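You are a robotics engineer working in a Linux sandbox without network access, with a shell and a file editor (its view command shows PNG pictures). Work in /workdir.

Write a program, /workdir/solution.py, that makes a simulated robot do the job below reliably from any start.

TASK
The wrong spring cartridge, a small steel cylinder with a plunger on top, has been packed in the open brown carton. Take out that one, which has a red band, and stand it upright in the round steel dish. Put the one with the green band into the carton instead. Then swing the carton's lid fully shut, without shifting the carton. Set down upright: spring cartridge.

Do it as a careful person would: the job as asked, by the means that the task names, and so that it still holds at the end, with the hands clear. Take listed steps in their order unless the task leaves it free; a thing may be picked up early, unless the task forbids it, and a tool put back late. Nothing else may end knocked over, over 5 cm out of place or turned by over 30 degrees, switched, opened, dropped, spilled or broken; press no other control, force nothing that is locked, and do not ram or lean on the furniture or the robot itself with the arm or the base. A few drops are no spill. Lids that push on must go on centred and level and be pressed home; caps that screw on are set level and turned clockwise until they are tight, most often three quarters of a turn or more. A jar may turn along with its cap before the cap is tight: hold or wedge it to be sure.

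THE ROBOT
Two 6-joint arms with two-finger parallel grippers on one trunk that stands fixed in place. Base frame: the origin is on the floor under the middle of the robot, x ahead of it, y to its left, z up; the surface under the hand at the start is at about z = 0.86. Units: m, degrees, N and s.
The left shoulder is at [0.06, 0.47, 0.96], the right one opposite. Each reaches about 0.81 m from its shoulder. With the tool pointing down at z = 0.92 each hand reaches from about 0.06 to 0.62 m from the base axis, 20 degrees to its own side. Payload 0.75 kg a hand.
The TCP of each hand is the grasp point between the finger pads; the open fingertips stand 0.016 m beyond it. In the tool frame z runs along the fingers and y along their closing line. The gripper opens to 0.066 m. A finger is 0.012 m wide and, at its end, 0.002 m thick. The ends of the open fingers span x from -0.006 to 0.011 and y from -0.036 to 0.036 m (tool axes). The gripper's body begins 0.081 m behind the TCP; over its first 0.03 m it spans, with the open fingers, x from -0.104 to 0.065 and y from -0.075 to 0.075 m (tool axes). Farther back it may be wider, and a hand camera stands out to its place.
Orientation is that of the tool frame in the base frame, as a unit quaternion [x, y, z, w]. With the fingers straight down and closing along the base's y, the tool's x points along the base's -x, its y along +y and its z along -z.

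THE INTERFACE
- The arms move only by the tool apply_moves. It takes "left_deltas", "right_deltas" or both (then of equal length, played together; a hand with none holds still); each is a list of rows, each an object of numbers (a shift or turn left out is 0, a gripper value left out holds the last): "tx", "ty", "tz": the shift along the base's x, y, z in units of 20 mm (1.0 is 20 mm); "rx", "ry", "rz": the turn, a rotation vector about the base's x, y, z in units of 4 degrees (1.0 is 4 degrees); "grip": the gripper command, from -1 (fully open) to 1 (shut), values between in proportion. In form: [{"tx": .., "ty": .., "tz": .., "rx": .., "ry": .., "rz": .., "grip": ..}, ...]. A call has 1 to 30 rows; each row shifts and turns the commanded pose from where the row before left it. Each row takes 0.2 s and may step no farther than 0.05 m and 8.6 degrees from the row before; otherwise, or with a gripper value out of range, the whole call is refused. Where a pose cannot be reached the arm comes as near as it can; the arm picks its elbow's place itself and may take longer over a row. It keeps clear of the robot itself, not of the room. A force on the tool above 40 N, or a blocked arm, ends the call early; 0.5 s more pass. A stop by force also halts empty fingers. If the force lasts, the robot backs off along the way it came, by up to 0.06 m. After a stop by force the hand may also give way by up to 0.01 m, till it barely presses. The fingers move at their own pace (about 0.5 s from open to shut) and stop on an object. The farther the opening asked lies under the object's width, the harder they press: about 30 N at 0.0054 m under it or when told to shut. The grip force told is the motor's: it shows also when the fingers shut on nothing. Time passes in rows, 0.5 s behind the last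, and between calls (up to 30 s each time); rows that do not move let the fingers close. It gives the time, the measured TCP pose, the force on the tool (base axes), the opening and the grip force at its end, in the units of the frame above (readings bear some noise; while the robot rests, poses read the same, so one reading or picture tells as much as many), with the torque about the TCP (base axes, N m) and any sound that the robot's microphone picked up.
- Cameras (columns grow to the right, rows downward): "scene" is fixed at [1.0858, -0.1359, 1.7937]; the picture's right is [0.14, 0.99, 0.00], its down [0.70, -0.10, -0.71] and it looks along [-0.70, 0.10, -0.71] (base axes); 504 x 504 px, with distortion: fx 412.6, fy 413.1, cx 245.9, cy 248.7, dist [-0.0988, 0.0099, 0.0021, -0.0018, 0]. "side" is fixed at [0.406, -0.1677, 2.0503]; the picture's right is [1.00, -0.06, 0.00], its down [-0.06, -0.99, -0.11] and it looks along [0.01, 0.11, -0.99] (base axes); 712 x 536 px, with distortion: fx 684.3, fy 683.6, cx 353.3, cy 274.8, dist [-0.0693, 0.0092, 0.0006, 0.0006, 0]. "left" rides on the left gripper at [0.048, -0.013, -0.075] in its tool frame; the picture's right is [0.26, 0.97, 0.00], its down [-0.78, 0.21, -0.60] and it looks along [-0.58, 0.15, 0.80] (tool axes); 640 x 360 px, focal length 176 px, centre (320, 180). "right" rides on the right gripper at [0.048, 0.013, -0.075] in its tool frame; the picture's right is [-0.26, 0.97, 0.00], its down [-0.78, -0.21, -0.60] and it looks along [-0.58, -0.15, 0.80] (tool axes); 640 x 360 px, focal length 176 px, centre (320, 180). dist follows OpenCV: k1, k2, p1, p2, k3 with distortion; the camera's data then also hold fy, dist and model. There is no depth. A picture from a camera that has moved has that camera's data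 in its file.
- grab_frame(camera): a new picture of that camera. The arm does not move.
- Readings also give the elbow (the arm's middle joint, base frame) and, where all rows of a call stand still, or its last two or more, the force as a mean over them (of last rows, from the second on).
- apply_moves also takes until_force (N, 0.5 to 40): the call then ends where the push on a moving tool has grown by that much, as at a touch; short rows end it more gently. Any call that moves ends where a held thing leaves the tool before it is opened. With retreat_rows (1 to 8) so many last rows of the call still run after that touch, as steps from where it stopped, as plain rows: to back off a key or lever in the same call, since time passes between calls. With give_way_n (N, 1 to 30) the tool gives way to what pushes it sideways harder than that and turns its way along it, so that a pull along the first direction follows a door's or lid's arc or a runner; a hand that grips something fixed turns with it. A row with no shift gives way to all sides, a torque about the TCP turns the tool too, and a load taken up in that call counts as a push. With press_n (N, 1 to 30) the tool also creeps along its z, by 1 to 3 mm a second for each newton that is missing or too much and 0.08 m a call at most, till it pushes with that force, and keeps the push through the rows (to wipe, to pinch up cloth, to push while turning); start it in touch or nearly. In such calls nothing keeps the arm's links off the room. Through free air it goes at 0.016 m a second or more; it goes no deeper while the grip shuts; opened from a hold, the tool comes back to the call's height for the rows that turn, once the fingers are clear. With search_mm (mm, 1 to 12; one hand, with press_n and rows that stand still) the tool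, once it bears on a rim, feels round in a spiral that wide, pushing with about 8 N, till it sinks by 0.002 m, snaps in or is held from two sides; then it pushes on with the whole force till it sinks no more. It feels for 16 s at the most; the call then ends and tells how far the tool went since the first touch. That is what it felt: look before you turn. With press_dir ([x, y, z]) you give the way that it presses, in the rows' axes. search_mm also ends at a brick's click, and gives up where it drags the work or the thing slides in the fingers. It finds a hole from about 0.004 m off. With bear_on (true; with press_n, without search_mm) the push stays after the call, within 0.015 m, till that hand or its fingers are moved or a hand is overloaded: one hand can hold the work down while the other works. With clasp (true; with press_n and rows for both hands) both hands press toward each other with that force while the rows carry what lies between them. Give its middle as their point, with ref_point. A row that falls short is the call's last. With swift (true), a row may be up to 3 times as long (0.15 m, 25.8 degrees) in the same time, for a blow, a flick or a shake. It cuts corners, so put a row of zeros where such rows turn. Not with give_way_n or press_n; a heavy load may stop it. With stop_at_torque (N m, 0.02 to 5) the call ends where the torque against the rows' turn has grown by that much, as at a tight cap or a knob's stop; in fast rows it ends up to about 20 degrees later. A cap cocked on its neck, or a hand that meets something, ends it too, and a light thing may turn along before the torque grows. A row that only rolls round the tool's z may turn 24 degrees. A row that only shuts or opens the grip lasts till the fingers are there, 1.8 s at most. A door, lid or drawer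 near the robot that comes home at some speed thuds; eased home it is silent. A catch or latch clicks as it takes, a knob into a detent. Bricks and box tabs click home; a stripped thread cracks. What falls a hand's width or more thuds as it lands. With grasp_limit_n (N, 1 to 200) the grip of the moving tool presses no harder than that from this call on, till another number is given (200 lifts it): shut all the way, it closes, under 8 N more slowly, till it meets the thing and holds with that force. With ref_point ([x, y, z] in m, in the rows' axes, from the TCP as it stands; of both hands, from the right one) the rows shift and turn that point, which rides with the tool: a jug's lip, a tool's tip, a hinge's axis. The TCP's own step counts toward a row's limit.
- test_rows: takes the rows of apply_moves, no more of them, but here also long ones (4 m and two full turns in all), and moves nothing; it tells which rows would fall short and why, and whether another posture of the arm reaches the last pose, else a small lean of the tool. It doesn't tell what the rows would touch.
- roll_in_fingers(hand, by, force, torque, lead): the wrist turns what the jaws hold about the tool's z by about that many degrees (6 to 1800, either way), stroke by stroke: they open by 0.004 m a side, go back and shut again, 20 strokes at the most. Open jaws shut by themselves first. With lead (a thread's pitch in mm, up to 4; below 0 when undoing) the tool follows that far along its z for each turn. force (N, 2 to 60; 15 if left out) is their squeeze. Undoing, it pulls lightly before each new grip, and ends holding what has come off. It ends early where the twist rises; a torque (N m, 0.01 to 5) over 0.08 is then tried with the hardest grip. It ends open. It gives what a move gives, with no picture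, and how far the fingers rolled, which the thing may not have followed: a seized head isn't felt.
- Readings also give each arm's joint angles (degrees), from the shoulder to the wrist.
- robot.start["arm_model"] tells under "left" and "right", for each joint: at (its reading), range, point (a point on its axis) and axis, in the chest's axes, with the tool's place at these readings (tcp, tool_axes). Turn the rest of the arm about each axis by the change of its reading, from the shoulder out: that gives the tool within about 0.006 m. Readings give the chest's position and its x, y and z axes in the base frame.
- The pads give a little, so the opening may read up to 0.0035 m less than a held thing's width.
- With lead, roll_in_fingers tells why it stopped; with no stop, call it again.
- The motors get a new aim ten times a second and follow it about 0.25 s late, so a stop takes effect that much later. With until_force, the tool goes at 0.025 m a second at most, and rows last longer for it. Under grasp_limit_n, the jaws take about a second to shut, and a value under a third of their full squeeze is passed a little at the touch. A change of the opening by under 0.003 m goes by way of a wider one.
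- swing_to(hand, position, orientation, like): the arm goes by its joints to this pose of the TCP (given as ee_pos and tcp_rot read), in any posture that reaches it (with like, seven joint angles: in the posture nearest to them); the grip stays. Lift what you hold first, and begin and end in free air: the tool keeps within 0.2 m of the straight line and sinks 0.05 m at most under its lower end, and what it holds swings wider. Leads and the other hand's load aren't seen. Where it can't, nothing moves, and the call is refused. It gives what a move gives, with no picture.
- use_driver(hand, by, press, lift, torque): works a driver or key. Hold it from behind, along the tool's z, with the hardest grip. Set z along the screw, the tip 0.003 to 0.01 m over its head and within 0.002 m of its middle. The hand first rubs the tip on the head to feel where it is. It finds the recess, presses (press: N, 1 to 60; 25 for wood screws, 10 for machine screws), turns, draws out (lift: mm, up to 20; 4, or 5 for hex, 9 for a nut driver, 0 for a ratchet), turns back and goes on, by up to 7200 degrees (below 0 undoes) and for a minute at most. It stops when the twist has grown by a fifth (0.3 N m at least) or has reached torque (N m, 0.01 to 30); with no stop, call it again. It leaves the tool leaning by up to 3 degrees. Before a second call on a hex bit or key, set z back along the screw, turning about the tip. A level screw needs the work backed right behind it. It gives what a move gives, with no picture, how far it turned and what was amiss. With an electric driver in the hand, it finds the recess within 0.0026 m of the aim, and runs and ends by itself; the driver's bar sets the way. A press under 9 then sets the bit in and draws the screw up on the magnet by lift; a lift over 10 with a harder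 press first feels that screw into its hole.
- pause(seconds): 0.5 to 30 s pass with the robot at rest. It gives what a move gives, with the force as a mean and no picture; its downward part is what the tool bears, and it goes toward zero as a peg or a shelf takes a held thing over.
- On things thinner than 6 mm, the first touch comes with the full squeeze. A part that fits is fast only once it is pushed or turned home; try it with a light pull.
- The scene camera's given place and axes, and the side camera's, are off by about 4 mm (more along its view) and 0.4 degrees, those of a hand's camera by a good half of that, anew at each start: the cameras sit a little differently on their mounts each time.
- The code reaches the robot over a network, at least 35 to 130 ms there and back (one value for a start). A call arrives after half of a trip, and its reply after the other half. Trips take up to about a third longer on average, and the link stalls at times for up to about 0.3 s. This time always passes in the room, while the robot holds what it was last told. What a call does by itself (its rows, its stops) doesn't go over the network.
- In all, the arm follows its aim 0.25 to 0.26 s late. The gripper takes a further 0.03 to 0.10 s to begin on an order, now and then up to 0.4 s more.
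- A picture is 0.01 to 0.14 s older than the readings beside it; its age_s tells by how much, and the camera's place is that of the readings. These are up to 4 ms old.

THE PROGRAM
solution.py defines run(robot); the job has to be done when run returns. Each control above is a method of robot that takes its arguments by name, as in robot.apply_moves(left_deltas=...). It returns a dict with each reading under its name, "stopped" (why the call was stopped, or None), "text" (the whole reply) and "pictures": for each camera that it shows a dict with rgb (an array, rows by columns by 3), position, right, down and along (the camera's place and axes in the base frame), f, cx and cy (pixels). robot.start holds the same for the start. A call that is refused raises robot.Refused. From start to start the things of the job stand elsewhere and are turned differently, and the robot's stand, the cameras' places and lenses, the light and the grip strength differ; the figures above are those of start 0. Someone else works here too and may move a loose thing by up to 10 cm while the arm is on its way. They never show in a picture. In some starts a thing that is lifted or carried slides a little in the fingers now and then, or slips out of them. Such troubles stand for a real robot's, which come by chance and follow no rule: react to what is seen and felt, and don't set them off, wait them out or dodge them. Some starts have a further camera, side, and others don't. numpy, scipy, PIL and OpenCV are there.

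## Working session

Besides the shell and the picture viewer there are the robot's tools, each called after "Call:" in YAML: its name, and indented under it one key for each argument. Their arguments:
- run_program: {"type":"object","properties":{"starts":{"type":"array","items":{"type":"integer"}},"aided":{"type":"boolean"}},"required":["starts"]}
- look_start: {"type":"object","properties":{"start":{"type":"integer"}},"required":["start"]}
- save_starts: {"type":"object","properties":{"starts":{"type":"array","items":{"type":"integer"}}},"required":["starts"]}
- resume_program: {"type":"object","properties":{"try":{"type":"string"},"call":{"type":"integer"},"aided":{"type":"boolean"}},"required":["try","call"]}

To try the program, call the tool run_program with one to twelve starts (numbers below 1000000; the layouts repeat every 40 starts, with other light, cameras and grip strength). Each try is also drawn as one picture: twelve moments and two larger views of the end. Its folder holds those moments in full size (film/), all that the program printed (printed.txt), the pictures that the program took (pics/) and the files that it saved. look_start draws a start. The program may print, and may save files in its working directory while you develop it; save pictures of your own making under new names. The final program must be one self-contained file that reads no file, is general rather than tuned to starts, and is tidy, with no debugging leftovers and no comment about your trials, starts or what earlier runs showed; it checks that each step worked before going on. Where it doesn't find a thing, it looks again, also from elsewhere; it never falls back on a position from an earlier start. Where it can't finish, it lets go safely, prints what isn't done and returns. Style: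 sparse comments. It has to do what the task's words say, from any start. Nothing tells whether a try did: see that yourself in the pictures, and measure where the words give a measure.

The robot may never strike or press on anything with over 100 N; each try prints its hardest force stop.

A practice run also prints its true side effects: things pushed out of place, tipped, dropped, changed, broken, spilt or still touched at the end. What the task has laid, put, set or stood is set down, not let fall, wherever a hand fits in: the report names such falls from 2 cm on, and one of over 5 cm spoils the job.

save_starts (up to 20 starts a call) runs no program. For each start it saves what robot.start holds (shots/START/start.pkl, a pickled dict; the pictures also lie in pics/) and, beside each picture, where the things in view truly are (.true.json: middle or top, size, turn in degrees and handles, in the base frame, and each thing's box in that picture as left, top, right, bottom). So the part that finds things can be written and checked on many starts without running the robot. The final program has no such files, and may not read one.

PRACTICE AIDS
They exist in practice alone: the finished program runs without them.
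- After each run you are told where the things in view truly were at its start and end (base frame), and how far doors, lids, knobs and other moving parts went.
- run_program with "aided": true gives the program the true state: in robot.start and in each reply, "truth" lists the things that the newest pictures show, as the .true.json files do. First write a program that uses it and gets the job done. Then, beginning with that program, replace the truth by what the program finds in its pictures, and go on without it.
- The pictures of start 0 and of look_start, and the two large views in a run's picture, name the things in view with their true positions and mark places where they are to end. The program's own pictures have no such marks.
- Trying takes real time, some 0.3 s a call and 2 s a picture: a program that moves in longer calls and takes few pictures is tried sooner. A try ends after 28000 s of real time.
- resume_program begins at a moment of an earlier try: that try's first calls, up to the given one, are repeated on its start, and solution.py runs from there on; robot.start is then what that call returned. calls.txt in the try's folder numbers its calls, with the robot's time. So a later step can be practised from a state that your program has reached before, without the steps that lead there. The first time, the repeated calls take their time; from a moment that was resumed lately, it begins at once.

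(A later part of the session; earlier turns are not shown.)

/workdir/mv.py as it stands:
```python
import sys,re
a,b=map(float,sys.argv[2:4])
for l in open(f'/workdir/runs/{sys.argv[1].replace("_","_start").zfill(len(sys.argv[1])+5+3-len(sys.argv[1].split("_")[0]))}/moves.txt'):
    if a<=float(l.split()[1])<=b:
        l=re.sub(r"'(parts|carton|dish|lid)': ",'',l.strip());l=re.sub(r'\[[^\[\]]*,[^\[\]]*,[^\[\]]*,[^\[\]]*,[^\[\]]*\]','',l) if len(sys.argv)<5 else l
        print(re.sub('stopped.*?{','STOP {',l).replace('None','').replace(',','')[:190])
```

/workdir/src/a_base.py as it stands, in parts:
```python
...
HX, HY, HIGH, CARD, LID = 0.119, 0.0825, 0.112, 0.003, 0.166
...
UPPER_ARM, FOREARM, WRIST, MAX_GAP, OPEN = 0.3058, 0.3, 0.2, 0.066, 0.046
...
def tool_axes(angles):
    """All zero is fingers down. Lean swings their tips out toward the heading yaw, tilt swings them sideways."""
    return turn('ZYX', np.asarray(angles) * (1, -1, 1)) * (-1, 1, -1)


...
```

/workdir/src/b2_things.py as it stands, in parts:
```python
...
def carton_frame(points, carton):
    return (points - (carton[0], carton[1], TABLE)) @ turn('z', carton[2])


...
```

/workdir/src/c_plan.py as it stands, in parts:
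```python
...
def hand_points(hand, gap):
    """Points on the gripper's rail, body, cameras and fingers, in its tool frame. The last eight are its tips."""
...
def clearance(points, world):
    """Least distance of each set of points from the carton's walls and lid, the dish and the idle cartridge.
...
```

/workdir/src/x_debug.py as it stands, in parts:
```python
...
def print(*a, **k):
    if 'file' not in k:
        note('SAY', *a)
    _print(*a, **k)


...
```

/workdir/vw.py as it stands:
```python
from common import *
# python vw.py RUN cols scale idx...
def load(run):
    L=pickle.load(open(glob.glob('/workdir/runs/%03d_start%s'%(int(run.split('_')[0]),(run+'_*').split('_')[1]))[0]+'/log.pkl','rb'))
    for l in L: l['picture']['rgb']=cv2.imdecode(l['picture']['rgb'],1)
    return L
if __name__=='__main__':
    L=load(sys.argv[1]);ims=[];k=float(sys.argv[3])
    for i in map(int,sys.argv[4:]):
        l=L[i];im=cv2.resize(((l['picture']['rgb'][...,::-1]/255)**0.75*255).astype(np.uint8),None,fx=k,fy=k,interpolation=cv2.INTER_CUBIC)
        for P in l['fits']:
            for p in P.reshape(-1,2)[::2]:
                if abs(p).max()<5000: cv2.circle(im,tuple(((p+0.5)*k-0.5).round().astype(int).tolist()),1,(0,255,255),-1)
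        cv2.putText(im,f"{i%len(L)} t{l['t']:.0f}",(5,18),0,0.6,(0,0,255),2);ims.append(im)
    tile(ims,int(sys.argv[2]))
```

View /workdir/runs/038_start22/film.png

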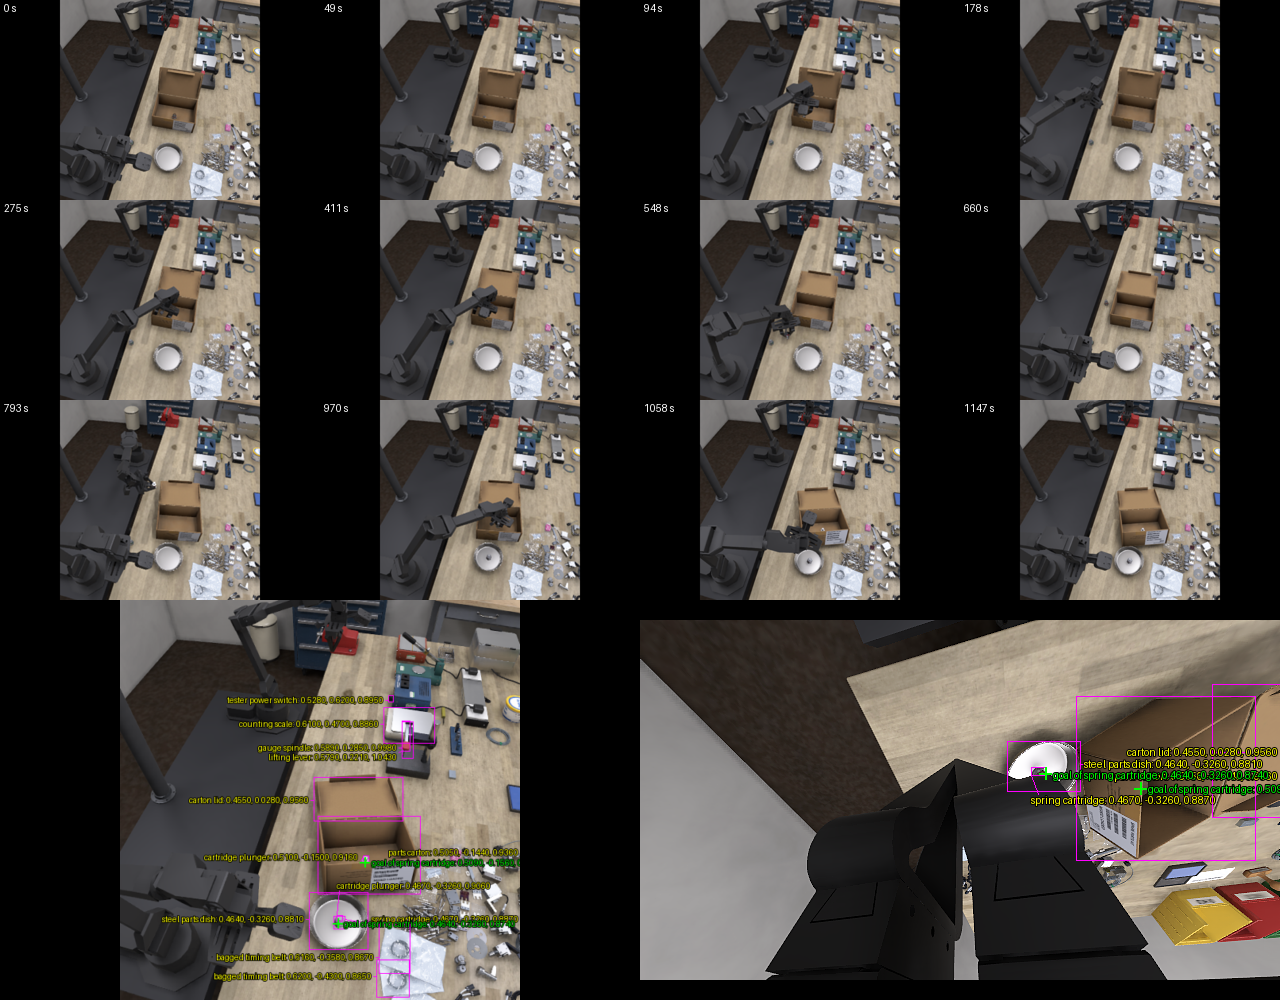

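```bash
cd /workdir && python - <<'E'
import re,ast
last=None
for l in open('runs/038_start22/moves.txt'):
    T=ast.literal_eval(l[l.index('{'):])
    k=(tuple(T['carton']),T['lid'],str(T['parts']))
    if k!=last: print(l.split()[1],l.split()[2],T['carton'],T['lid'],T['parts'])
    last=k
E
python br.py 38_22 40 106 | grep -v "^ *[0-9.]* *\(route\|spots\)" | cut -c1-140
```

```text
3.4 right [450, -50, 0.0] 110.1 [([450, -49, 876], 0), ([240, -264, 873], 0)]
39.3 right [450, -50, 0.0] 110.1 [([397, -76, 876], 0), ([240, -264, 873], 0)]
40.3 right [450, -50, 0.0] 110.1 [([393, -79, 876], 0), ([240, -264, 873], 0)]
78.6 right [448, -50, 0.0] 110.4 [([391, -79, 876], 0), ([240, -264, 873], 0)]
86.2 right [448, -50, 0.0] 110.5 [([391, -79, 876], 0), ([240, -264, 873], 0)]
87.2 right [448, -50, 0.0] 110.5 [([391, -78, 876], 0), ([240, -264, 873], 0)]
88.7 right [448, -50, 0.0] 110.5 [([390, -78, 876], 0), ([240, -264, 873], 0)]
90.0 right [448, -50, 0.0] 110.6 [([390, -78, 876], 0), ([240, -264, 873], 0)]
138.2 right [448, -50, 0.0] 110.7 [([390, -78, 876], 0), ([240, -264, 873], 0)]
140.4 right [448, -50, 0.0] 110.8 [([388, -78, 878], 7), ([240, -264, 873], 0)]
142.0 right [448, -50, 0.0] 110.8 [([389, -76, 884], 8), ([240, -264, 873], 0)]
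143.2 right [448, -50, 0.0] 110.8 [([389, -74, 899], 8), ([240, -264, 873], 0)]
144.4 right [448, -50, 0.0] 110.8 [([388, -76, 912], 8), ([240, -264, 873], 0)]
145.6 right [448, -50, 0.0] 110.8 [([389, -76, 920], 8), ([240, -264, 873], 0)]
147.0 right [448, -50, 0.0] 110.8 [([387, -80, 936], 8), ([240, -264, 873], 0)]
148.2 right [448, -50, 0.0] 110.8 [([387, -86, 951], 8), ([240, -264, 873], 0)]
149.4 right [448, -50, 0.0] 110.8 [([389, -92, 969], 8), ([240, -264, 873], 0)]
150.7 right [448, -50, 0.0] 110.8 [([368, -110, 876], 0), ([240, -264, 873], 0)]
273.9 right [448, -50, 0.0] 111.5 [([368, -110, 876], 0), ([240, -264, 873], 0)]
275.1 right [446, -47, -1.0] 150.9 [([367, -107, 878], 1), ([240, -264, 873], 0)]
276.1 right [446, -47, -1.0] 151.0 [([366, -107, 878], 1), ([240, -264, 873], 0)]
277.1 right [442, -41, 0.0] 152.4 [([364, -103, 876], 0), ([240, -264, 873], 0)]
278.2 right [442, -41, 0.0] 152.5 [([364, -103, 876], 0), ([240, -264, 873], 0)]
279.4 right [442, -41, 0.0] 159.9 [([364, -103, 876], 0), ([240, -264, 873], 0)]
281.9 right [442, -41, 0.0] 162.9 [([364, -102, 876], 0), ([240, -264, 873], 0)]
412.0 right [441, -41, 0.0] 172.7 [([363, -103, 876], 0), ([240, -264, 873], 0)]
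413.0 right [441, -41, 0.0] 175.0 [([363, -103, 876], 0), ([240, -264, 873], 0)]
415.3 right [440, -41, 0.0] 175.0 [([362, -103, 876], 0), ([240, -264, 873], 0)]
417.4 right [439, -41, 0.0] 175.0 [([361, -103, 876], 0), ([240, -264, 873], 0)]
418.4 right [437, -41, 0.0] 175.0 [([359, -103, 876], 0), ([240, -264, 873], 0)]
425.0 right [437, -41, 0.0] 175.0 [([353, -103, 880], 17), ([240, -264, 873], 0)]
426.4 right [437, -41, 0.0] 175.0 [([352, -90, 900], 18), ([240, -264, 873], 0)]
427.4 right [437, -41, 0.0] 175.0 [([352, -90, 898], 19), ([240, -264, 873], 0)]
428.7 right [437, -41, 0.0] 175.0 [([350, -83, 909], 21), ([240, -264, 873], 0)]
429.9 right [437, -41, 0.0] 175.0 [([357, -79, 916], 20), ([240, -264, 873], 0)]
430.9 right [437, -41, 0.0] 175.0 [([358, -78, 922], 20), ([240, -264, 873], 0)]
432.0 right [437, -41, 0.0] 175.0 [([357, -78, 927], 20), ([240, -264, 873], 0)]
433.2 right [437, -41, 0.0] 175.0 [([363, -79, 942], 19), ([240, -264, 873], 0)]
434.4 right [437, -41, 0.0] 175.0 [([364, -78, 958], 21), ([240, -264, 873], 0)]
435.6 right [437, -41, 0.0] 175.0 [([363, -81, 969], 20), ([240, -264, 873], 0)]
436.9 right [437, -41, 0.0] 175.0 [([363, -79, 991], 23), ([240, -264, 873], 0)]
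438.1 right [437, -41, 0.0] 175.0 [([365, -80, 1005], 25), ([240, -264, 873], 0)]
441.7 right [437, -41, 0.0] 175.0 [([298, -467, 1127], 14), ([240, -264, 873], 0)]
446.4 right [437, -41, 0.0] 175.0 [([331, -191, 997], 24), ([240, -264, 873], 0)]
447.6 right [437, -41, 0.0] 175.0 [([332, -187, 988], 26), ([240, -264, 873], 0)]
450.2 right [437, -41, 0.0] 175.0 [([328, -189, 994], 26), ([240, -264, 873], 0)]
452.7 right [437, -41, 0.0] 175.0 [([385, -331, 992], 15), ([240, -264, 873], 0)]
453.9 right [437, -41, 0.0] 175.0 [([388, -335, 1005], 18), ([240, -264, 873], 0)]
461.3 right [437, -41, 0.0] 175.0 [([441, -254, 944], 13), ([240, -264, 873], 0)]
462.4 right [437, -41, 0.0] 175.0 [([443, -254, 950], 14), ([240, -264, 873], 0)]
472.2 right [437, -41, 0.0] 175.0 [([425, -320, 886], 95), ([240, -264, 873], 0)]
522.2 right [437, -41, 0.0] 175.0 [([431, -320, 886], 96), ([240, -264, 873], 0)]
524.3 right [437, -41, 0.0] 175.0 [([427, -321, 889], 96), ([240, -264, 873], 0)]
525.5 right [437, -41, 0.0] 175.0 [([430, -317, 896], 96), ([240, -264, 873], 0)]
526.6 right [437, -41, 0.0] 175.0 [([431, -316, 902], 96), ([240, -264, 873], 0)]
527.8 right [437, -41, 0.0] 175.0 [([430, -320, 915], 96), ([240, -264, 873], 0)]
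529.1 right [437, -41, 0.0] 175.0 [([432, -320, 930], 96), ([240, -264, 873], 0)]
530.3 right [437, -41, 0.0] 175.0 [([432, -321, 946], 96), ([240, -264, 873], 0)]
532.6 right [437, -41, 0.0] 175.0 [([432, -318, 1039], 95), ([240, -264, 873], 0)]
533.8 right [437, -41, 0.0] 175.0 [([434, -319, 1048], 96), ([240, -264, 873], 0)]
535.9 right [437, -41, 0.0] 175.0 [([320, -202, 1040], 95), ([240, -264, 873], 0)]
537.1 right [437, -41, 0.0] 175.0 [([316, -204, 1055], 97), ([240, -264, 873], 0)]
538.9 right [437, -41, 0.0] 175.0 [([318, -203, 1039], 94), ([240, -264, 873], 0)]
540.9 right [437, -41, 0.0] 175.0 [([316, -204, 964], 94), ([240, -264, 873], 0)]
542.5 right [437, -41, 0.0] 175.0 [([316, -204, 933], 94), ([240, -264, 873], 0)]
543.7 right [437, -41, 0.0] 175.0 [([315, -204, 917], 95), ([240, -264, 873], 0)]
545.4 right [437, -41, 0.0] 175.0 [([316, -203, 907], 95), ([240, -264, 873], 0)]
546.6 right [437, -41, 0.0] 175.0 [([317, -204, 889], 95), ([240, -264, 873], 0)]
548.4 right [437, -41, 0.0] 175.0 [([318, -205, 882], 95), ([240, -264, 873], 0)]
549.5 right [437, -41, 0.0] 175.0 [([318, -204, 880], 95), ([240, -264, 873], 0)]
550.5 right [437, -41, 0.0] 175.0 [([318, -205, 877], 95), ([240, -264, 873], 0)]
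551.5 right [437, -41, 0.0] 175.0 [([318, -205, 875], 95), ([240, -264, 873], 0)]
552.6 right [437, -41, 0.0] 175.0 [([318, -204, 873], 95), ([240, -264, 873], 0)]
554.7 right [437, -41, 0.0] 175.0 [([319, -204, 873], 95), ([240, -264, 873], 0)]
555.7 right [437, -41, 0.0] 175.0 [([319, -203, 873], 95), ([240, -264, 873], 0)]
556.7 right [437, -41, 0.0] 175.0 [([320, -203, 873], 95), ([240, -264, 873], 0)]
558.1 right [437, -41, 0.0] 175.0 [([309, -207, 872], 96), ([240, -264, 873], 0)]
601.5 right [437, -41, 0.0] 175.0 [([307, -207, 873], 98), ([240, -264, 873], 0)]
603.5 right [437, -41, 0.0] 175.0 [([306, -207, 883], 99), ([240, -264, 873], 0)]
604.7 right [437, -41, 0.0] 175.0 [([310, -207, 903], 98), ([240, -264, 873], 0)]
606.2 right [437, -41, 0.0] 175.0 [([332, -206, 927], 98), ([240, -264, 873], 0)]
607.3 right [437, -41, 0.0] 175.0 [([333, -206, 925], 98), ([240, -264, 873], 0)]
609.9 right [437, -41, 0.0] 175.0 [([331, -207, 1037], 98), ([240, -264, 873], 0)]
611.2 right [437, -41, 0.0] 175.0 [([329, -207, 1056], 99), ([240, -264, 873], 0)]
615.4 right [437, -41, 0.0] 175.0 [([306, 17, 1030], 4), ([240, -264, 873], 0)]
616.5 right [437, -41, 0.0] 175.0 [([307, 21, 1021], 4), ([240, -264, 873], 0)]
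617.7 right [437, -41, 0.0] 175.0 [([307, 19, 1038], 3), ([240, -264, 873], 0)]
620.2 right [437, -41, 0.0] 175.0 [([329, 17, 1020], 3), ([240, -264, 873], 0)]
621.2 right [437, -41, 0.0] 175.0 [([333, 20, 1019], 3), ([240, -264, 873], 0)]
622.5 right [437, -41, 0.0] 175.0 [([332, 18, 1022], 2), ([240, -264, 873], 0)]
623.5 right [437, -41, 0.0] 175.0 [([331, 17, 1029], 2), ([240, -264, 873], 0)]
624.9 right [437, -41, 0.0] 175.0 [([305, 16, 1017], 2), ([240, -264, 873], 0)]
626.4 right [437, -41, 0.0] 175.0 [([281, 14, 1002], 2), ([240, -264, 873], 0)]
627.6 right [437, -41, 0.0] 175.0 [([280, 16, 988], 1), ([240, -264, 873], 0)]
629.0 right [437, -41, 0.0] 175.0 [([258, 16, 974], 1), ([240, -264, 873], 0)]
630.2 right [437, -41, 0.0] 175.0 [([254, 14, 965], 2), ([240, -264, 873], 0)]
631.3 right [437, -41, 0.0] 175.0 [([253, 14, 958], 2), ([240, -264, 873], 0)]
633.7 right [437, -41, 0.0] 175.0 [([254, 14, 906], 3), ([240, -264, 873], 0)]
635.7 right [437, -41, 0.0] 175.0 [([254, 13, 876], 3), ([240, -264, 873], 0)]
637.7 right [437, -41, 0.0] 175.0 [([254, 13, 874], 3), ([240, -264, 873], 0)]
640.7 right [437, -41, 0.0] 175.0 [([255, 14, 874], 2), ([240, -264, 873], 0)]
642.8 right [437, -41, 0.0] 175.0 [([255, 15, 874], 2), ([240, -264, 873], 0)]
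644.9 right [437, -41, 0.0] 175.0 [([256, 16, 874], 2), ([240, -264, 873], 0)]
645.9 right [437, -41, 0.0] 175.0 [([256, 16, 874], 1), ([240, -264, 873], 0)]
646.9 right [437, -41, 0.0] 175.0 [([256, 17, 874], 1), ([240, -264, 873], 0)]
648.0 right [437, -41, 0.0] 175.0 [([257, 17, 873], 1), ([240, -264, 873], 0)]
649.4 right [437, -41, 0.0] 175.0 [([257, 18, 873], 0), ([240, -264, 873], 0)]
652.2 right [437, -41, 0.0] 175.0 [([257, 17, 873], 0), ([240, -264, 873], 0)]
697.1 right [437, -41, 0.0] 175.0 [([257, 17, 874], 1), ([240, -264, 873], 0)]
699.0 right [437, -41, 0.0] 175.0 [([257, 16, 881], 1), ([240, -264, 873], 0)]
700.1 right [437, -41, 0.0] 175.0 [([258, 17, 889], 0), ([240, -264, 873], 0)]
701.3 right [437, -41, 0.0] 175.0 [([258, 18, 902], 1), ([240, -264, 873], 0)]
702.5 right [437, -41, 0.0] 175.0 [([258, 17, 917], 1), ([240, -264, 873], 0)]
703.7 right [437, -41, 0.0] 175.0 [([258, 18, 933], 0), ([240, -264, 873], 0)]
705.0 right [437, -41, 0.0] 175.0 [([257, 17, 949], 1), ([240, -264, 873], 0)]
706.2 right [437, -41, 0.0] 175.0 [([257, 17, 965], 0), ([240, -264, 873], 0)]
708.0 right [437, -41, 0.0] 175.0 [([273, 96, 873], 96), ([240, -264, 873], 0)]
709.0 right [437, -41, 0.0] 175.0 [([274, 96, 872], 95), ([240, -264, 873], 0)]
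758.7 left [444, -54, 0.0] 175.0 [([274, 96, 872], 95), ([240, -264, 873], 0)]
759.8 left [445, -55, 0.0] 175.0 [([274, 96, 872], 95), ([240, -264, 873], 0)]
760.8 left [446, -55, 0.0] 175.0 [([274, 96, 872], 95), ([240, -264, 873], 0)]
762.5 left [455, -62, 3.0] 175.0 [([274, 96, 872], 95), ([240, -264, 873], 0)]
763.5 left [455, -63, 3.0] 175.0 [([274, 96, 872], 95), ([240, -264, 873], 0)]
764.5 left [456, -65, 2.0] 175.0 [([274, 96, 872], 95), ([240, -264, 873], 0)]
765.8 left [464, -73, 5.0] 175.0 [([274, 96, 872], 95), ([240, -264, 873], 0)]
767.0 left [475, -88, 6.0] 175.0 [([274, 96, 872], 95), ([240, -264, 873], 0)]
768.5 left [477, -91, 7.0] 175.0 [([274, 96, 872], 95), ([240, -264, 873], 0)]
770.3 left [478, -92, 7.0] 175.0 [([275, 95, 872], 95), ([240, -264, 873], 0)]
772.4 left [480, -114, 7.0] 175.0 [([272, 110, 876], 94), ([240, -264, 873], 0)]
773.4 left [480, -114, 7.0] 175.0 [([274, 112, 887], 95), ([240, -264, 873], 0)]
774.6 left [480, -114, 7.0] 175.0 [([274, 122, 903], 99), ([240, -264, 873], 0)]
775.9 left [480, -114, 7.0] 175.0 [([272, 134, 918], 98), ([240, -264, 873], 0)]
777.1 left [480, -114, 7.0] 175.0 [([265, 145, 931], 98), ([240, -264, 873], 0)]
778.5 left [480, -114, 7.0] 175.0 [([257, 156, 946], 102), ([240, -264, 873], 0)]
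779.7 left [480, -114, 7.0] 175.0 [([254, 159, 954], 101), ([240, -264, 873], 0)]
780.9 left [480, -114, 7.0] 175.0 [([259, 157, 974], 102), ([240, -264, 873], 0)]
782.1 left [480, -114, 7.0] 175.0 [([256, 157, 989], 102), ([240, -264, 873], 0)]
783.4 left [480, -114, 7.0] 175.0 [([257, 158, 1004], 102), ([240, -264, 873], 0)]
784.6 left [480, -114, 7.0] 175.0 [([259, 159, 1018], 102), ([240, -264, 873], 0)]
786.0 left [480, -114, 7.0] 175.0 [([280, 161, 1043], 103), ([240, -264, 873], 0)]
787.0 left [480, -114, 7.0] 175.0 [([282, 159, 1039], 102), ([240, -264, 873], 0)]
788.5 left [480, -114, 7.0] 175.0 [([307, 159, 1047], 101), ([240, -264, 873], 0)]
793.0 left [480, -114, 7.0] 175.0 [([309, 22, 1044], 8), ([240, -264, 873], 0)]
794.0 left [480, -114, 7.0] 175.0 [([310, 22, 1047], 7), ([240, -264, 873], 0)]
796.0 left [480, -114, 7.0] 175.0 [([310, 23, 1052], 7), ([240, -264, 873], 0)]
798.2 left [480, -114, 7.0] 175.0 [([331, 27, 1047], 7), ([240, -264, 873], 0)]
799.2 left [480, -114, 7.0] 175.0 [([333, 24, 1053], 7), ([240, -264, 873], 0)]
800.6 left [480, -114, 7.0] 175.0 [([336, 27, 1037], 2), ([240, -264, 873], 0)]
802.0 left [480, -114, 7.0] 175.0 [([312, 26, 1010], 0), ([240, -264, 873], 0)]
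803.0 left [480, -114, 7.0] 175.0 [([312, 25, 1017], 3), ([240, -264, 873], 0)]
804.5 left [480, -114, 7.0] 175.0 [([287, 26, 1011], 3), ([240, -264, 873], 0)]
805.7 left [480, -114, 7.0] 175.0 [([286, 29, 998], 2), ([240, -264, 873], 0)]
807.0 left [480, -114, 7.0] 175.0 [([286, 28, 990], 3), ([240, -264, 873], 0)]
808.0 left [480, -114, 7.0] 175.0 [([286, 27, 987], 4), ([240, -264, 873], 0)]
809.2 left [480, -114, 7.0] 175.0 [([286, 26, 966], 2), ([240, -264, 873], 0)]
810.8 left [480, -114, 7.0] 175.0 [([285, 24, 955], 2), ([240, -264, 873], 0)]
812.1 left [480, -114, 7.0] 175.0 [([284, 24, 939], 5), ([240, -264, 873], 0)]
813.3 left [480, -114, 7.0] 175.0 [([284, 24, 922], 5), ([240, -264, 873], 0)]
815.0 left [480, -114, 7.0] 175.0 [([283, 25, 909], 5), ([240, -264, 873], 0)]
816.4 left [480, -114, 7.0] 175.0 [([260, 24, 894], 4), ([240, -264, 873], 0)]
818.2 left [480, -114, 7.0] 175.0 [([259, 24, 886], 4), ([240, -264, 873], 0)]
819.3 left [480, -114, 7.0] 175.0 [([259, 24, 883], 4), ([240, -264, 873], 0)]
820.3 left [480, -114, 7.0] 175.0 [([259, 24, 881], 4), ([240, -264, 873], 0)]
821.3 left [480, -114, 7.0] 175.0 [([259, 24, 877], 4), ([240, -264, 873], 0)]
822.3 left [480, -114, 7.0] 175.0 [([259, 24, 875], 4), ([240, -264, 873], 0)]
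823.4 left [480, -114, 7.0] 175.0 [([259, 23, 875], 4), ([240, -264, 873], 0)]
824.6 left [480, -114, 7.0] 175.0 [([259, 23, 874], 1), ([240, -264, 873], 0)]
826.6 left [480, -114, 7.0] 175.0 [([259, 22, 874], 1), ([240, -264, 873], 0)]
828.9 left [480, -114, 7.0] 175.0 [([259, 22, 873], 0), ([240, -264, 873], 0)]
862.6 right [480, -114, 7.0] 175.0 [([260, 22, 874], 4), ([240, -264, 873], 0)]
864.9 right [480, -114, 7.0] 175.0 [([253, 20, 911], 4), ([240, -264, 873], 0)]
866.3 right [480, -114, 7.0] 175.0 [([256, 25, 936], 4), ([240, -264, 873], 0)]
867.7 right [480, -114, 7.0] 175.0 [([283, 23, 960], 5), ([240, -264, 873], 0)]
868.7 right [480, -114, 7.0] 175.0 [([284, 23, 963], 5), ([240, -264, 873], 0)]
870.0 right [480, -114, 7.0] 175.0 [([283, 23, 954], 4), ([240, -264, 873], 0)]
871.0 right [480, -114, 7.0] 175.0 [([282, 24, 961], 4), ([240, -264, 873], 0)]
872.2 right [480, -114, 7.0] 175.0 [([282, 24, 974], 4), ([240, -264, 873], 0)]
873.4 right [480, -114, 7.0] 175.0 [([282, 26, 986], 4), ([240, -264, 873], 0)]
874.5 right [480, -114, 7.0] 175.0 [([282, 25, 996], 4), ([240, -264, 873], 0)]
875.7 right [480, -114, 7.0] 175.0 [([278, 23, 1019], 5), ([240, -264, 873], 0)]
877.3 right [480, -114, 7.0] 175.0 [([306, 23, 1044], 4), ([240, -264, 873], 0)]
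880.7 right [480, -114, 7.0] 175.0 [([455, -302, 1030], 5), ([240, -264, 873], 0)]
881.7 right [480, -114, 7.0] 175.0 [([457, -303, 1031], 5), ([240, -264, 873], 0)]
882.7 right [480, -114, 7.0] 175.0 [([459, -305, 1033], 4), ([240, -264, 873], 0)]
884.7 right [480, -114, 7.0] 175.0 [([458, -306, 1036], 3), ([240, -264, 873], 0)]
886.5 right [480, -114, 7.0] 175.0 [([459, -307, 978], 3), ([240, -264, 873], 0)]
888.7 right [480, -114, 7.0] 175.0 [([459, -307, 935], 4), ([240, -264, 873], 0)]
890.8 right [480, -114, 7.0] 175.0 [([457, -308, 906], 4), ([240, -264, 873], 0)]
892.7 right [480, -114, 7.0] 175.0 [([458, -309, 897], 3), ([240, -264, 873], 0)]
893.8 right [480, -114, 7.0] 175.0 [([458, -309, 895], 3), ([240, -264, 873], 0)]
894.9 right [480, -114, 7.0] 175.0 [([459, -309, 893], 3), ([240, -264, 873], 0)]
895.9 right [480, -114, 7.0] 175.0 [([459, -309, 890], 3), ([240, -264, 873], 0)]
897.0 right [480, -114, 7.0] 175.0 [([459, -309, 888], 3), ([240, -264, 873], 0)]
898.0 right [480, -114, 7.0] 175.0 [([460, -309, 888], 2), ([240, -264, 873], 0)]
899.1 right [480, -114, 7.0] 175.0 [([460, -308, 888], 2), ([240, -264, 873], 0)]
900.5 right [480, -114, 7.0] 175.0 [([460, -308, 887], 0), ([240, -264, 873], 0)]
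944.6 right [480, -114, 7.0] 175.0 [([460, -308, 887], 0), ([239, -263, 874], 0)]
948.1 right [480, -114, 7.0] 175.0 [([460, -308, 887], 0), ([362, -263, 1025], 2)]
949.3 right [480, -114, 7.0] 175.0 [([460, -308, 887], 0), ([363, -264, 1036], 1)]
951.2 right [480, -114, 7.0] 175.0 [([460, -308, 887], 0), ([454, -155, 1034], 3)]
952.2 right [480, -114, 7.0] 175.0 [([460, -308, 887], 0), ([457, -151, 1042], 3)]
954.8 right [480, -114, 7.0] 175.0 [([460, -308, 887], 0), ([458, -148, 1026], 1)]
955.8 right [480, -114, 7.0] 175.0 [([460, -308, 887], 0), ([459, -148, 1029], 2)]
956.8 right [480, -114, 7.0] 175.0 [([460, -308, 887], 0), ([460, -147, 1034], 3)]
958.8 right [480, -114, 7.0] 175.0 [([460, -308, 887], 0), ([472, -114, 958], 1)]
961.2 right [480, -114, 7.0] 175.0 [([460, -308, 887], 0), ([474, -114, 912], 3)]
962.2 right [480, -114, 7.0] 175.0 [([460, -308, 887], 0), ([478, -114, 909], 3)]
963.3 right [480, -114, 7.0] 175.0 [([460, -308, 887], 0), ([479, -116, 910], 3)]
964.3 right [480, -114, 7.0] 175.0 [([460, -308, 887], 0), ([480, -114, 917], 3)]
966.9 right [480, -114, 7.0] 175.0 [([460, -308, 887], 0), ([479, -115, 908], 4)]
968.1 right [480, -114, 7.0] 175.0 [([460, -308, 887], 0), ([482, -117, 899], 5)]
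970.5 right [480, -114, 7.0] 175.0 [([460, -308, 887], 0), ([481, -116, 895], 5)]
971.9 right [480, -114, 7.0] 175.0 [([460, -308, 887], 0), ([482, -116, 891], 6)]
973.1 right [480, -114, 7.0] 175.0 [([460, -308, 887], 0), ([482, -116, 887], 6)]
974.1 right [480, -114, 7.0] 175.0 [([460, -308, 887], 0), ([483, -116, 885], 6)]
975.2 right [480, -114, 7.0] 175.0 [([460, -308, 887], 0), ([482, -116, 881], 6)]
976.2 right [480, -114, 7.0] 175.0 [([460, -308, 887], 0), ([482, -116, 880], 6)]
977.2 right [480, -114, 7.0] 175.0 [([460, -308, 887], 0), ([482, -117, 878], 6)]
978.2 right [480, -114, 7.0] 175.0 [([460, -308, 887], 0), ([482, -116, 877], 3)]
979.4 right [481, -114, 7.0] 175.0 [([460, -308, 887], 0), ([483, -116, 877], 3)]
980.9 right [481, -114, 7.0] 175.0 [([460, -308, 887], 0), ([483, -115, 876], 0)]
1027.6 left [481, -115, 7.0] 175.0 [([460, -308, 887], 0), ([483, -116, 876], 0)]
1029.4 left [503, -141, 15.0] 175.0 [([466, -321, 889], 1), ([509, -151, 896], 13)]
1030.5 left [504, -143, 15.0] 175.0 [([467, -325, 887], 0), ([510, -154, 897], 14)]
1036.0 left [505, -144, 16.0] 175.0 [([467, -326, 887], 0), ([511, -155, 898], 15)]
  40.3 #8 call 25 right {[([393, -79, 876], 0), ([240, -264, 873], 0)], [457, -309], [450, -50, 0.0], 110.1}
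  40.3    at [448 -45 931] want [448 -46 937][-58   4   9] dz 0 E [ 3.5  2.  -1.9] gap 0.0461
  40.3    hand [0 3 2] [-0.9 -0.2 -0.2] 0.83
  40.3    cart [449 -59 881] moved [ -2 -13   2] axis [ 2.  0. 57.] fit 0.04 red 0.0
  40.3 SAY Trying again: the cartridge is out of sight.
  40.3 BEGIN survey
  40.3    way [448 -46 937][-58   4   9] [ 448  -46 1027][-58   4  17] [20 20 20 20 20 20 20]
  48.9 #9 call 29 scene {[([393, -79, 876], 0), ([240, -264, 873], 0)], [457, -309], [450, -50, 0.0], 110.1}
  48.9 carton [449 -45] [  0.1 110. ] 0.81
  48.9 dish [ 457 -306] 0.83
  55.1 #10 call 32 right {[([393, -79, 876], 0), ([240, -264, 873], 0)], [457, -309], [450, -50, 0.0], 110.1}
  55.1    at [ 392 -108 1024] want [ 392 -109 1026][47 32  0] dz 2 E [ 2.7  1.8 -2.2] gap 0.0461
  55.1    hand [2 1 1] [-0.3  0.2  0.6] 0.68
  55.1    cart [430 -64 852] moved [-20 -18 -27] axis [18. 54. -7.] fit 0.14 red 0.0
  55.1    cart [393 -75 878] moved [-7 -6 -1] axis [ 1.  2. 57.] fit 0.67 red 0.13
  55.1 found red [393 -75 879] [ 0.  0. 10.] 0.67
  55.1    grasp right 0.0 8 [396 -77 892][-93   4 -14]
  55.1    grasp right 0.0 8 [396 -77 892][-93   4 -14]
  55.1 choose ('r', 'body', 'dish', np.int64(8))
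  55.1 BEGIN pick
  59.5 grip 0.046 0.0461 [ 392 -107 1026]
  59.5    grasp right 0.0 8 [396 -77 892][-93   4 -14]
  59.5    way [396 -77 892][-93   4 -14] [ 390 -101 1027][-93  -2 -14] [15 20 20 20 20 20 20 20 20 20]
  67.3 #11 call 36 right {[([393, -79, 876], 0), ([240, -264, 873], 0)], [457, -309], [450, -50, 0.0], 110.1}
  67.3    at [ 391 -100 1025] want [ 390 -101 1027][-93  -2 -14] dz 3 E [ 2.3  2.  -1.6] gap 0.0461
  67.3    hand [33  1  1] [ 0.4  7.7 -1.6] 0.7
  67.3    cart [374 -75 882] moved [-19   0   4] axis [ 4. -2. 57.] fit 0.67 red 0.07
  67.3    grasp right 0.0 16 [375 -76 892][-93   8 -12]
  67.3    way [375 -76 892][-93   8 -12] [ 374  -94 1027][-93   8 -12] [20 20 20 20 20 20 20 20 20 20]
  71.9 #12 call 39 right {[([393, -79, 876], 0), ([240, -264, 873], 0)], [457, -309], [450, -50, 0.0], 110.1}
  71.9    at [378 -76 981] want [375 -76 982][-93   8 -12] dz 3 E [ 2.7  9.7 -3.4] gap 0.0461
  71.9    hand [-13   2   5] [ 0.9  0.6 -2.9] 0.54
  71.9    cart [378 -76 884] moved [5 0 5] axis [ 7. -3. 56.] fit 0.73 red 0.19
  78.6 #13 call 45 right {[([391, -79, 876], 0), ([240, -264, 873], 0)], [457, -309], [448, -50, 0.0], 110.4}
  78.6    at [381 -80 942] want [380 -78 937][-93   8 -12] dz 7 E [ 3.8 10.3 -6.2] gap 0.0458
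  78.6    hand [-7  1 -3] [-1.1 -0.1 -1.9] 0.54
  78.6    cart [383 -79 878] moved [ 6 -3 -1] axis [ 7. -2. 56.] fit 0.74 red 0.29
  87.2    reach off 10 [ 1 -1  9] [386 -80 892][-93   8 -12]
  87.2 SAY Trying again: the hand is held up.
  87.2 BEGIN survey
  87.2    way [386 -80 892][-93   8 -12] [ 385 -101 1027][-93   8 -12] [12 20 20 20 20 20 20 20 20 20]
 101.8 #14 call 62 scene {[([390, -78, 876], 0), ([240, -264, 873], 0)], [457, -309], [448, -50, 0.0], 110.6}
 101.8 carton [447 -45] [ -0.2 110. ] 0.81
 101.8 dish [ 457 -306] 0.82
```

```bash
cd /workdir && python br.py 38_22 101 280 | grep -v "^ *[0-9.]* *\(route\|spots\|#\|dish\|BEGIN\|grip\)" | grep -v "cart .*fit 0.[012]" | cut -c1-130 | awk '!s[$0]++' | grep -v "grasp left" | head -70; python br.py 38_22 230 280 | grep '#' | cut -c1-30
```

```text
 101.8 carton [447 -45] [ -0.2 110. ] 0.81
 107.2    at [ 344 -113 1040] want [ 343 -114 1040][40 20  0] dz 4 E [ 2.8 10.  -8.2] gap 0.0461
 107.2    hand [-5 18  4] [-5.4 -8.1  4.4] 0.59
 107.2    cart [394 -90 885] moved [ 11 -11   6] axis [-1.  4. 57.] fit 0.61 red 0.12
 107.2 found red [397 -89 880] [ 0.  0. 10.] 0.61
 107.2    grasp right 0.0 12 [400 -89 893][-108   16  -14]
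 107.2 choose ('r', 'body', 'dish', np.int64(12))
 110.6    grasp right 0.0 12 [400 -89 893][-108   16  -14]
 110.6    way [400 -89 893][-108   16  -14] [ 397 -103 1028][-103    4  -14] [19 20 20 19 20 20 20 20 20 20]
 118.5    at [ 398 -104 1026] want [ 397 -103 1028][-103    4  -14] dz 9 E [-2.3  1.7 -4. ] gap 0.0461
 118.5    hand [31 -8  8] [3.7 3.5 1.6] 0.66
 118.5    cart [379 -80 887] moved [-18   9   7] axis [ 1.  1. 57.] fit 0.67 red 0.07
 118.5    grasp right 0.0 12 [380 -81 892][-99   8 -12]
 118.5    way [380 -81 892][-99   8 -12] [ 380  -81 1027][-99   5 -12] [20 20 20 20 20 20 20 20 20 20]
 125.7    at [383 -81 981] want [380 -81 982][-99   8 -12] dz 16 E [ 1.3  5.3 -2.3] gap 0.0461
 125.7    hand [-11   1  -4] [ 0.1  1.2 -2. ] 0.62
 125.7    cart [382 -79 886] moved [5 1 7] axis [ 4. -2. 57.] fit 0.73 red 0.21
 131.0    at [383 -82 941] want [384 -82 937][-99   8 -12] dz 9 E [ 1.4  6.5 -4.3] gap 0.0461
 131.0    hand [-8 -3 -4] [-0.4 -0.1 -0.8] 0.6
 131.0    cart [386 -80 879] moved [4 1 0] axis [ 3. -0. 57.] fit 0.75 red 0.28
 136.4    at [389 -81 896] want [388 -81 892][-99   8 -12] dz 5 E [ 1.1  6.3 -5.2] gap 0.0461
 136.4    hand [-2 -1  1] [ 2.6 -0.8  0.5] 0.79
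 136.4    cart [389 -79 881] moved [3 1 2] axis [ 3. -3. 57.] fit 0.7 red 0.43
 138.2    at [391 -81 894] want [391 -80 892][-99   8 -12] dz 4 E [ 3.6  5.6 -4.5] gap 0.0461
 138.2    hand [0 0 3] [ 0.6 -1.1 -0.5] 0.83
 138.2    cart [389 -78 883] moved [1 1 4] axis [ 2. -4. 57.] fit 0.68 red 0.47
 140.4    drop dish 20 [ 457 -308  904][-99   7   0]
 140.4    way [ 457 -308  904][-99   7   0] [ 457 -308 1054][-99   7   0] [20 20 20 20 20 20 20 20 20 20 20]
 140.4    way [392 -80 892][-99   8 -12] [ 388 -104 1057][-99  -4 -12] [14 20 20 20 20 20 20 20 20 20 20 20]
 150.7    !! None ['heard: thud']
 150.7 SAY Trying again: the cartridge slipped out of the fingers.
 150.7    way [389 -95 997][-99   5 -12] [ 388 -104 1027][-99   2 -12] [20 20 20]
 151.7    !! stopped in row 2 (right hand): the held thing left the tool; the commanded pose is now the measured one []
 151.7 SAY Trying again: stopped in row 2 (right hand): the held thing left the tool; the commanded pose is now the measured one.
 151.7    way [ 390  -96 1002][-99   5 -12] [ 389 -105 1032][-99   2 -12] [20 20 20]
 158.0 carton [447 -45] [ -0.2 110. ] 0.81
 162.7    at [ 335 -116 1037] want [ 337 -114 1040][39 20 -6] dz 3 E [ 4.3  4.5 -5. ] gap 0.0
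 162.7    hand [-4 11  2] [-4.5 -2.3  1.8] 0.75
 166.9    at [ 377 -336 1033] want [ 378 -339 1037][22 32  0] dz 5 E [-0.2  2.1 -3.3] gap 0.0
 166.9    hand [ 0  6 -2] [ 2.3 -1.2  0. ] 0.76
 173.9    at [ 390 -118 1027] want [ 392 -118 1026][47 32  0] dz 3 E [ 2.2  1.  -3.2] gap 0.0
 173.9    hand [ 5 -8 -3] [0.3 0.4 0.9] 0.72
 178.8    at [ 233  -93 1024] want [ 234  -93 1023][65 32  0] dz 0 E [ 2.5  1.4 -2.3] gap 0.0
 178.8    hand [-4 -1  0] [-0.  0.  0.] 0.61
 182.3    at [ 223 -234 1024] want [ 221 -235 1023][55 32  0] dz 0 E [ 2.5  1.4 -2.3] gap 0.0
 182.3    cart [ 250 -260  870] moved [-9 -7 -6] axis [-8. -6. 56.] fit 0.5 red 0.01
 186.7    at [ 200 -368 1022] want [ 201 -366 1023][36 32  0] dz 0 E [ 2.5  1.4 -2.3] gap 0.0
 186.7    cart [ 246 -268  874] moved [ 2  1 -2] axis [-1. -0. 57.] fit 0.66 red -0.29
 190.4    at [ 185 -466 1022] want [ 184 -467 1023][ 1 32  0] dz 0 E [ 2.5  1.4 -2.3] gap 0.0
 196.2    at [ 375  -82 1022] want [ 376  -81 1026][51 32  0] dz 0 E [ 2.5  1.4 -2.3] gap 0.0
 196.2    hand [1 5 2] [-0.9  0.2 -1.7] 0.77
 201.0    at [ 364 -220 1023] want [ 364 -219 1023][40 32  0] dz 2 E [ 1.6  1.6 -4.1] gap 0.0
 201.0    hand [-4  2  0] [ 0. -0.  0.] 0.69
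 206.9    at [ 397 -281  989] want [ 398 -280  989][-47  28   0] dz 2 E [ 1.6  1.6 -4. ] gap 0.0
 206.9    hand [-4 -1 -5] [ 0.3 -0.8 -0. ] 0.83
 206.9    way [ 398 -280  989][-47  28   0] [ 398 -280 1034][-47  28   0] [20 20 20 20]
 217.9    at [ 344 -466 1022] want [ 344 -466 1023][ 1 32  0] dz -3 E [ 1.9  0.8 -4. ] gap 0.0
 225.5    at [ 430 -275  989] want [ 430 -276  989][-48  28   0] dz -3 E [ 1.9  0.8 -4. ] gap 0.0
 225.5    hand [ 1 -2  0] [ 0.3 -0.2 -0. ] 0.86
 225.5    way [ 430 -276  989][-48  28   0] [ 430 -276 1034][-48  28   0] [20 20 20 20]
 237.4    at [401 -58 974] want [402 -55 976][-23  28  12] dz -3 E [ 2.3  0.7 -4. ] gap 0.0
 237.4    hand [  7 -11   0] [1.3 0.6 2.1] 0.68
 237.4    cart [ 371 -105  876] moved [-3 -5 -3] axis [-2. -2. 57.] fit 0.7 red 0.21
 237.4 found red [ 370 -104  878] [ 0.  0. 10.] 0.7
 237.4    grasp right 0.0 -13 [ 375 -103  890][-85  14 -22]
 237.4    grasp right 0.017 -2 [374 -98 906][ 91 -15  14]
 237.4    grasp right 0.0 -14 [ 375 -103  890][-85  14 -22]
 237.4    grasp right 0.017 -3 [374 -98 906][ 91 -15  14]
 237.4 choose ('r', 'head', 'dish', np.int64(-2))
 246.8    grasp right 0.017 -2 [374 -98 906][ 91 -15  14]
 237.4 #35 call 141 right {[([
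 257.6 #36 call 149 right {[([
 266.2 #37 call 156 right {[([
 272.0 #38 call 161 right {[([
 279.4 #39 call 168 right {[([
```

```bash
cd /workdir && python br.py 38_22 246 280 | grep -v "^ *[0-9.]* *\(spots\|#\|dish\|BEGIN\|grip\)" | cut -c1-130; python mv.py 38_22 270 277 j | cut -c1-150; python vw.py 38_22 2 1 37 38; python - <<'E'
import glob
print(sorted(glob.glob('/workdir/runs/038_start22/film/*')))
E
```

```text
 246.8    grasp right 0.017 -2 [374 -98 906][ 91 -15  14]
 246.8    way [374 -98 906][ 91 -15  14] [ 384  -98 1026][86  3 12] [ 6  7  9 13 19 19 20 20 20]
 246.8    way [402 -55 976][-23  28  12] [ 402  -55 1036][-23  28  12] [20 20 20 20 20]
 250.3    route right [ 384  -98 1026][86  3 12] 18 20
 257.6    at [ 384  -96 1026] want [ 384  -98 1026][86  3 12] dz -3 E [ 3.6  1.3 -1.9] gap 0.0458
 257.6    hand [ 3  7 13] [-5.2  1.7  0.9] 0.64
 257.6    cart [ 364 -115  875] moved [ -7 -12  -3] axis [ 2.  0. 57.] fit 0.43 red 0.0
 257.6    grasp right 0.017 -5 [ 368 -109  907][ 91 -19  15]
 257.6    way [ 368 -109  907][ 91 -19  15] [ 378  -89 1027][76 -4 19] [ 3  5  8 14 20 20 20 20 20]
 257.6    route right [ 378  -89 1027][76 -4 19] 4 20
 266.2    at [378 -90 997] want [378 -89 997][81 -7 19] dz 10 E [-1.6  3.  -1.1] gap 0.0458
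 266.2    hand [-1  1 -2] [ 1.4  0.1 -0.4] 0.66
 266.2    cart [ 365 -113  877] moved [ 1  3 -2] axis [ 1.  1. 57.] fit 0.54 red 0.0
 272.0    at [373 -86 949] want [374 -85 952][ 86 -13  19] dz 9 E [-0.2  3.1 -1.5] gap 0.0458
 272.0    hand [-3  0 -4] [ 1.7 -1.1  0.1] 0.65
 272.0    cart [ 367 -110  876] moved [ 2  3 -3] axis [-0.  1. 57.] fit 0.67 red 0.0
 279.4    at [ 371 -103  909] want [ 371 -103  907][ 91 -19  15] dz 6 E [ 1.5  2.  -1.3] gap 0.0458
 279.4    hand [-2 -8 -4] [ 0.1 -0.4 -1.9] 0.68
 279.4    cart [ 364 -100  874] moved [-3 10 -5] axis [-0. -0. 57.] fit 0.2 red 0.0
 279.4 SAY Trying again: the cartridge is out of sight.
 279.4    way [ 371 -103  907][ 91 -19  15] [ 381  -97 1027][91 -1 11] [ 1  2  4  9 15 18 20 20 20]

159 271.0 right 3 [375 -84 947] 0.0458 0.0 [3.1 3.4 6.0] [48.8 48.7 0.0 37.2 5.5 113.5 -34.7]  {[([368 -110 876] 0) ([240 -264 873] 0)] [457 -309] [44
160 272.0 right 2 [373 -86 940] 0.0458 0.1 [6.9 7.5 5.9] [48.8 48.7 0.0 38.7 5.5 112.9 -34.7]  {[([368 -110 876] 0) ([240 -264 873] 0)] [457 -309] [44
162 273.9 right 2 [372 -90 931] 0.0458 0.1 [-18.7 -23.2 -5.1] [49.1 51.9 0.0 35.4 4.1 116.8 -33.5]  {[([368 -110 876] 0) ([240 -264 873] 0)] [457 -309
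163 275.1 right 3 [ 374 -102  913] 0.0458 0.0 [18.5 19.9 9.8] [50.1 51.1 0.0 40.6 -1.6 114.0 -38.1]  {[([367 -107 878] 1) ([240 -264 873] 0)] [457 -30
164 276.1 right 2 [ 374 -102  913] 0.0458 0.0 [20.1 18.4 8.3] [50.2 51.0 0.0 40.8 -1.8 113.8 -38.2]  {[([366 -107 878] 1) ([240 -264 873] 0)] [457 -30
['/workdir/runs/038_start22/film/00_0s.png', '/workdir/runs/038_start22/film/01_49s.png', '/workdir/runs/038_start22/film/02_94s.png', '/workdir/runs/038_start22/film/03_178s.png', '/workdir/runs/038_start22/film/04_275s.png', '/workdir/runs/038_start22/film/05_411s.png', '/workdir/runs/038_start22/film/06_548s.png', '/workdir/runs/038_start22/film/07_660s.png', '/workdir/runs/038_start22/film/08_793s.png', '/workdir/runs/038_start22/film/09_970s.png', '/workdir/runs/038_start22/film/10_1058s.png', '/workdir/runs/038_start22/film/11_1147s.png']
```

```bash
cd /workdir && cat > t_ov.py <<'E'
from common import *
import cv2
a=cv2.imread('runs/038_start22/film/04_275s.png');b=cv2.imread('runs/038_start22/film/05_411s.png');print(a.shape)
h,w=a.shape[:2]
cr=lambda im:cv2.resize(im[int(.25*h):int(.75*h),int(.3*w):int(.8*w)],(560,560),interpolation=cv2.INTER_CUBIC)
cv2.imwrite('v/a.png',np.hstack([cr(a),cr(b)]))
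w=SimpleNamespace(carton=np.array([0.448,-0.05,0,110.8]),dish=np.array([0.457,-0.309]),bystanders=lambda:[])
for pose in ([.373,-.086,.949,86,-13,19],[.372,-.094,.935,88,-16,18],[.374,-.102,.915,91,-19,15]):
    pose=np.array(pose);ax=tool_axes(pose[3:]);P=hand_points('right',OPEN)
    cloud=P@ax.T+pose[:3]
    x,y,z=carton_frame(cloud,w.carton).T;y=y-HY;z=z-HIGH;c,s=np.cos(np.radians(110.8)),np.sin(np.radians(110.8))
    along,inward=z*s-y*c,-z*c-y*s
    k=np.argsort(inward+(along<0)*1)[:3]
    print((clearance(cloud[None],w)*1000).round(),[((P[i]*1000).round().tolist(),int(x[i]*1000),int(along[i]*1000),int(inward[i]*1000)) for i in k])
E
python t_ov.py
```

```text
(400, 640, 3)
[10.] [([-108.0, 21.0, -120.0], -46, 69, 13), ([-108.0, 7.0, -120.0], -33, 64, 14), ([-108.0, -7.0, -120.0], -20, 59, 14)]
[7.] [([-108.0, 21.0, -120.0], -54, 49, 8), ([-108.0, 7.0, -120.0], -40, 44, 8), ([-108.0, -7.0, -120.0], -27, 40, 8)]
[-1.] [([-108.0, -21.0, -120.0], -25, 12, 0), ([-108.0, -7.0, -120.0], -38, 16, 1), ([-108.0, 7.0, -120.0], -52, 20, 1)]
```

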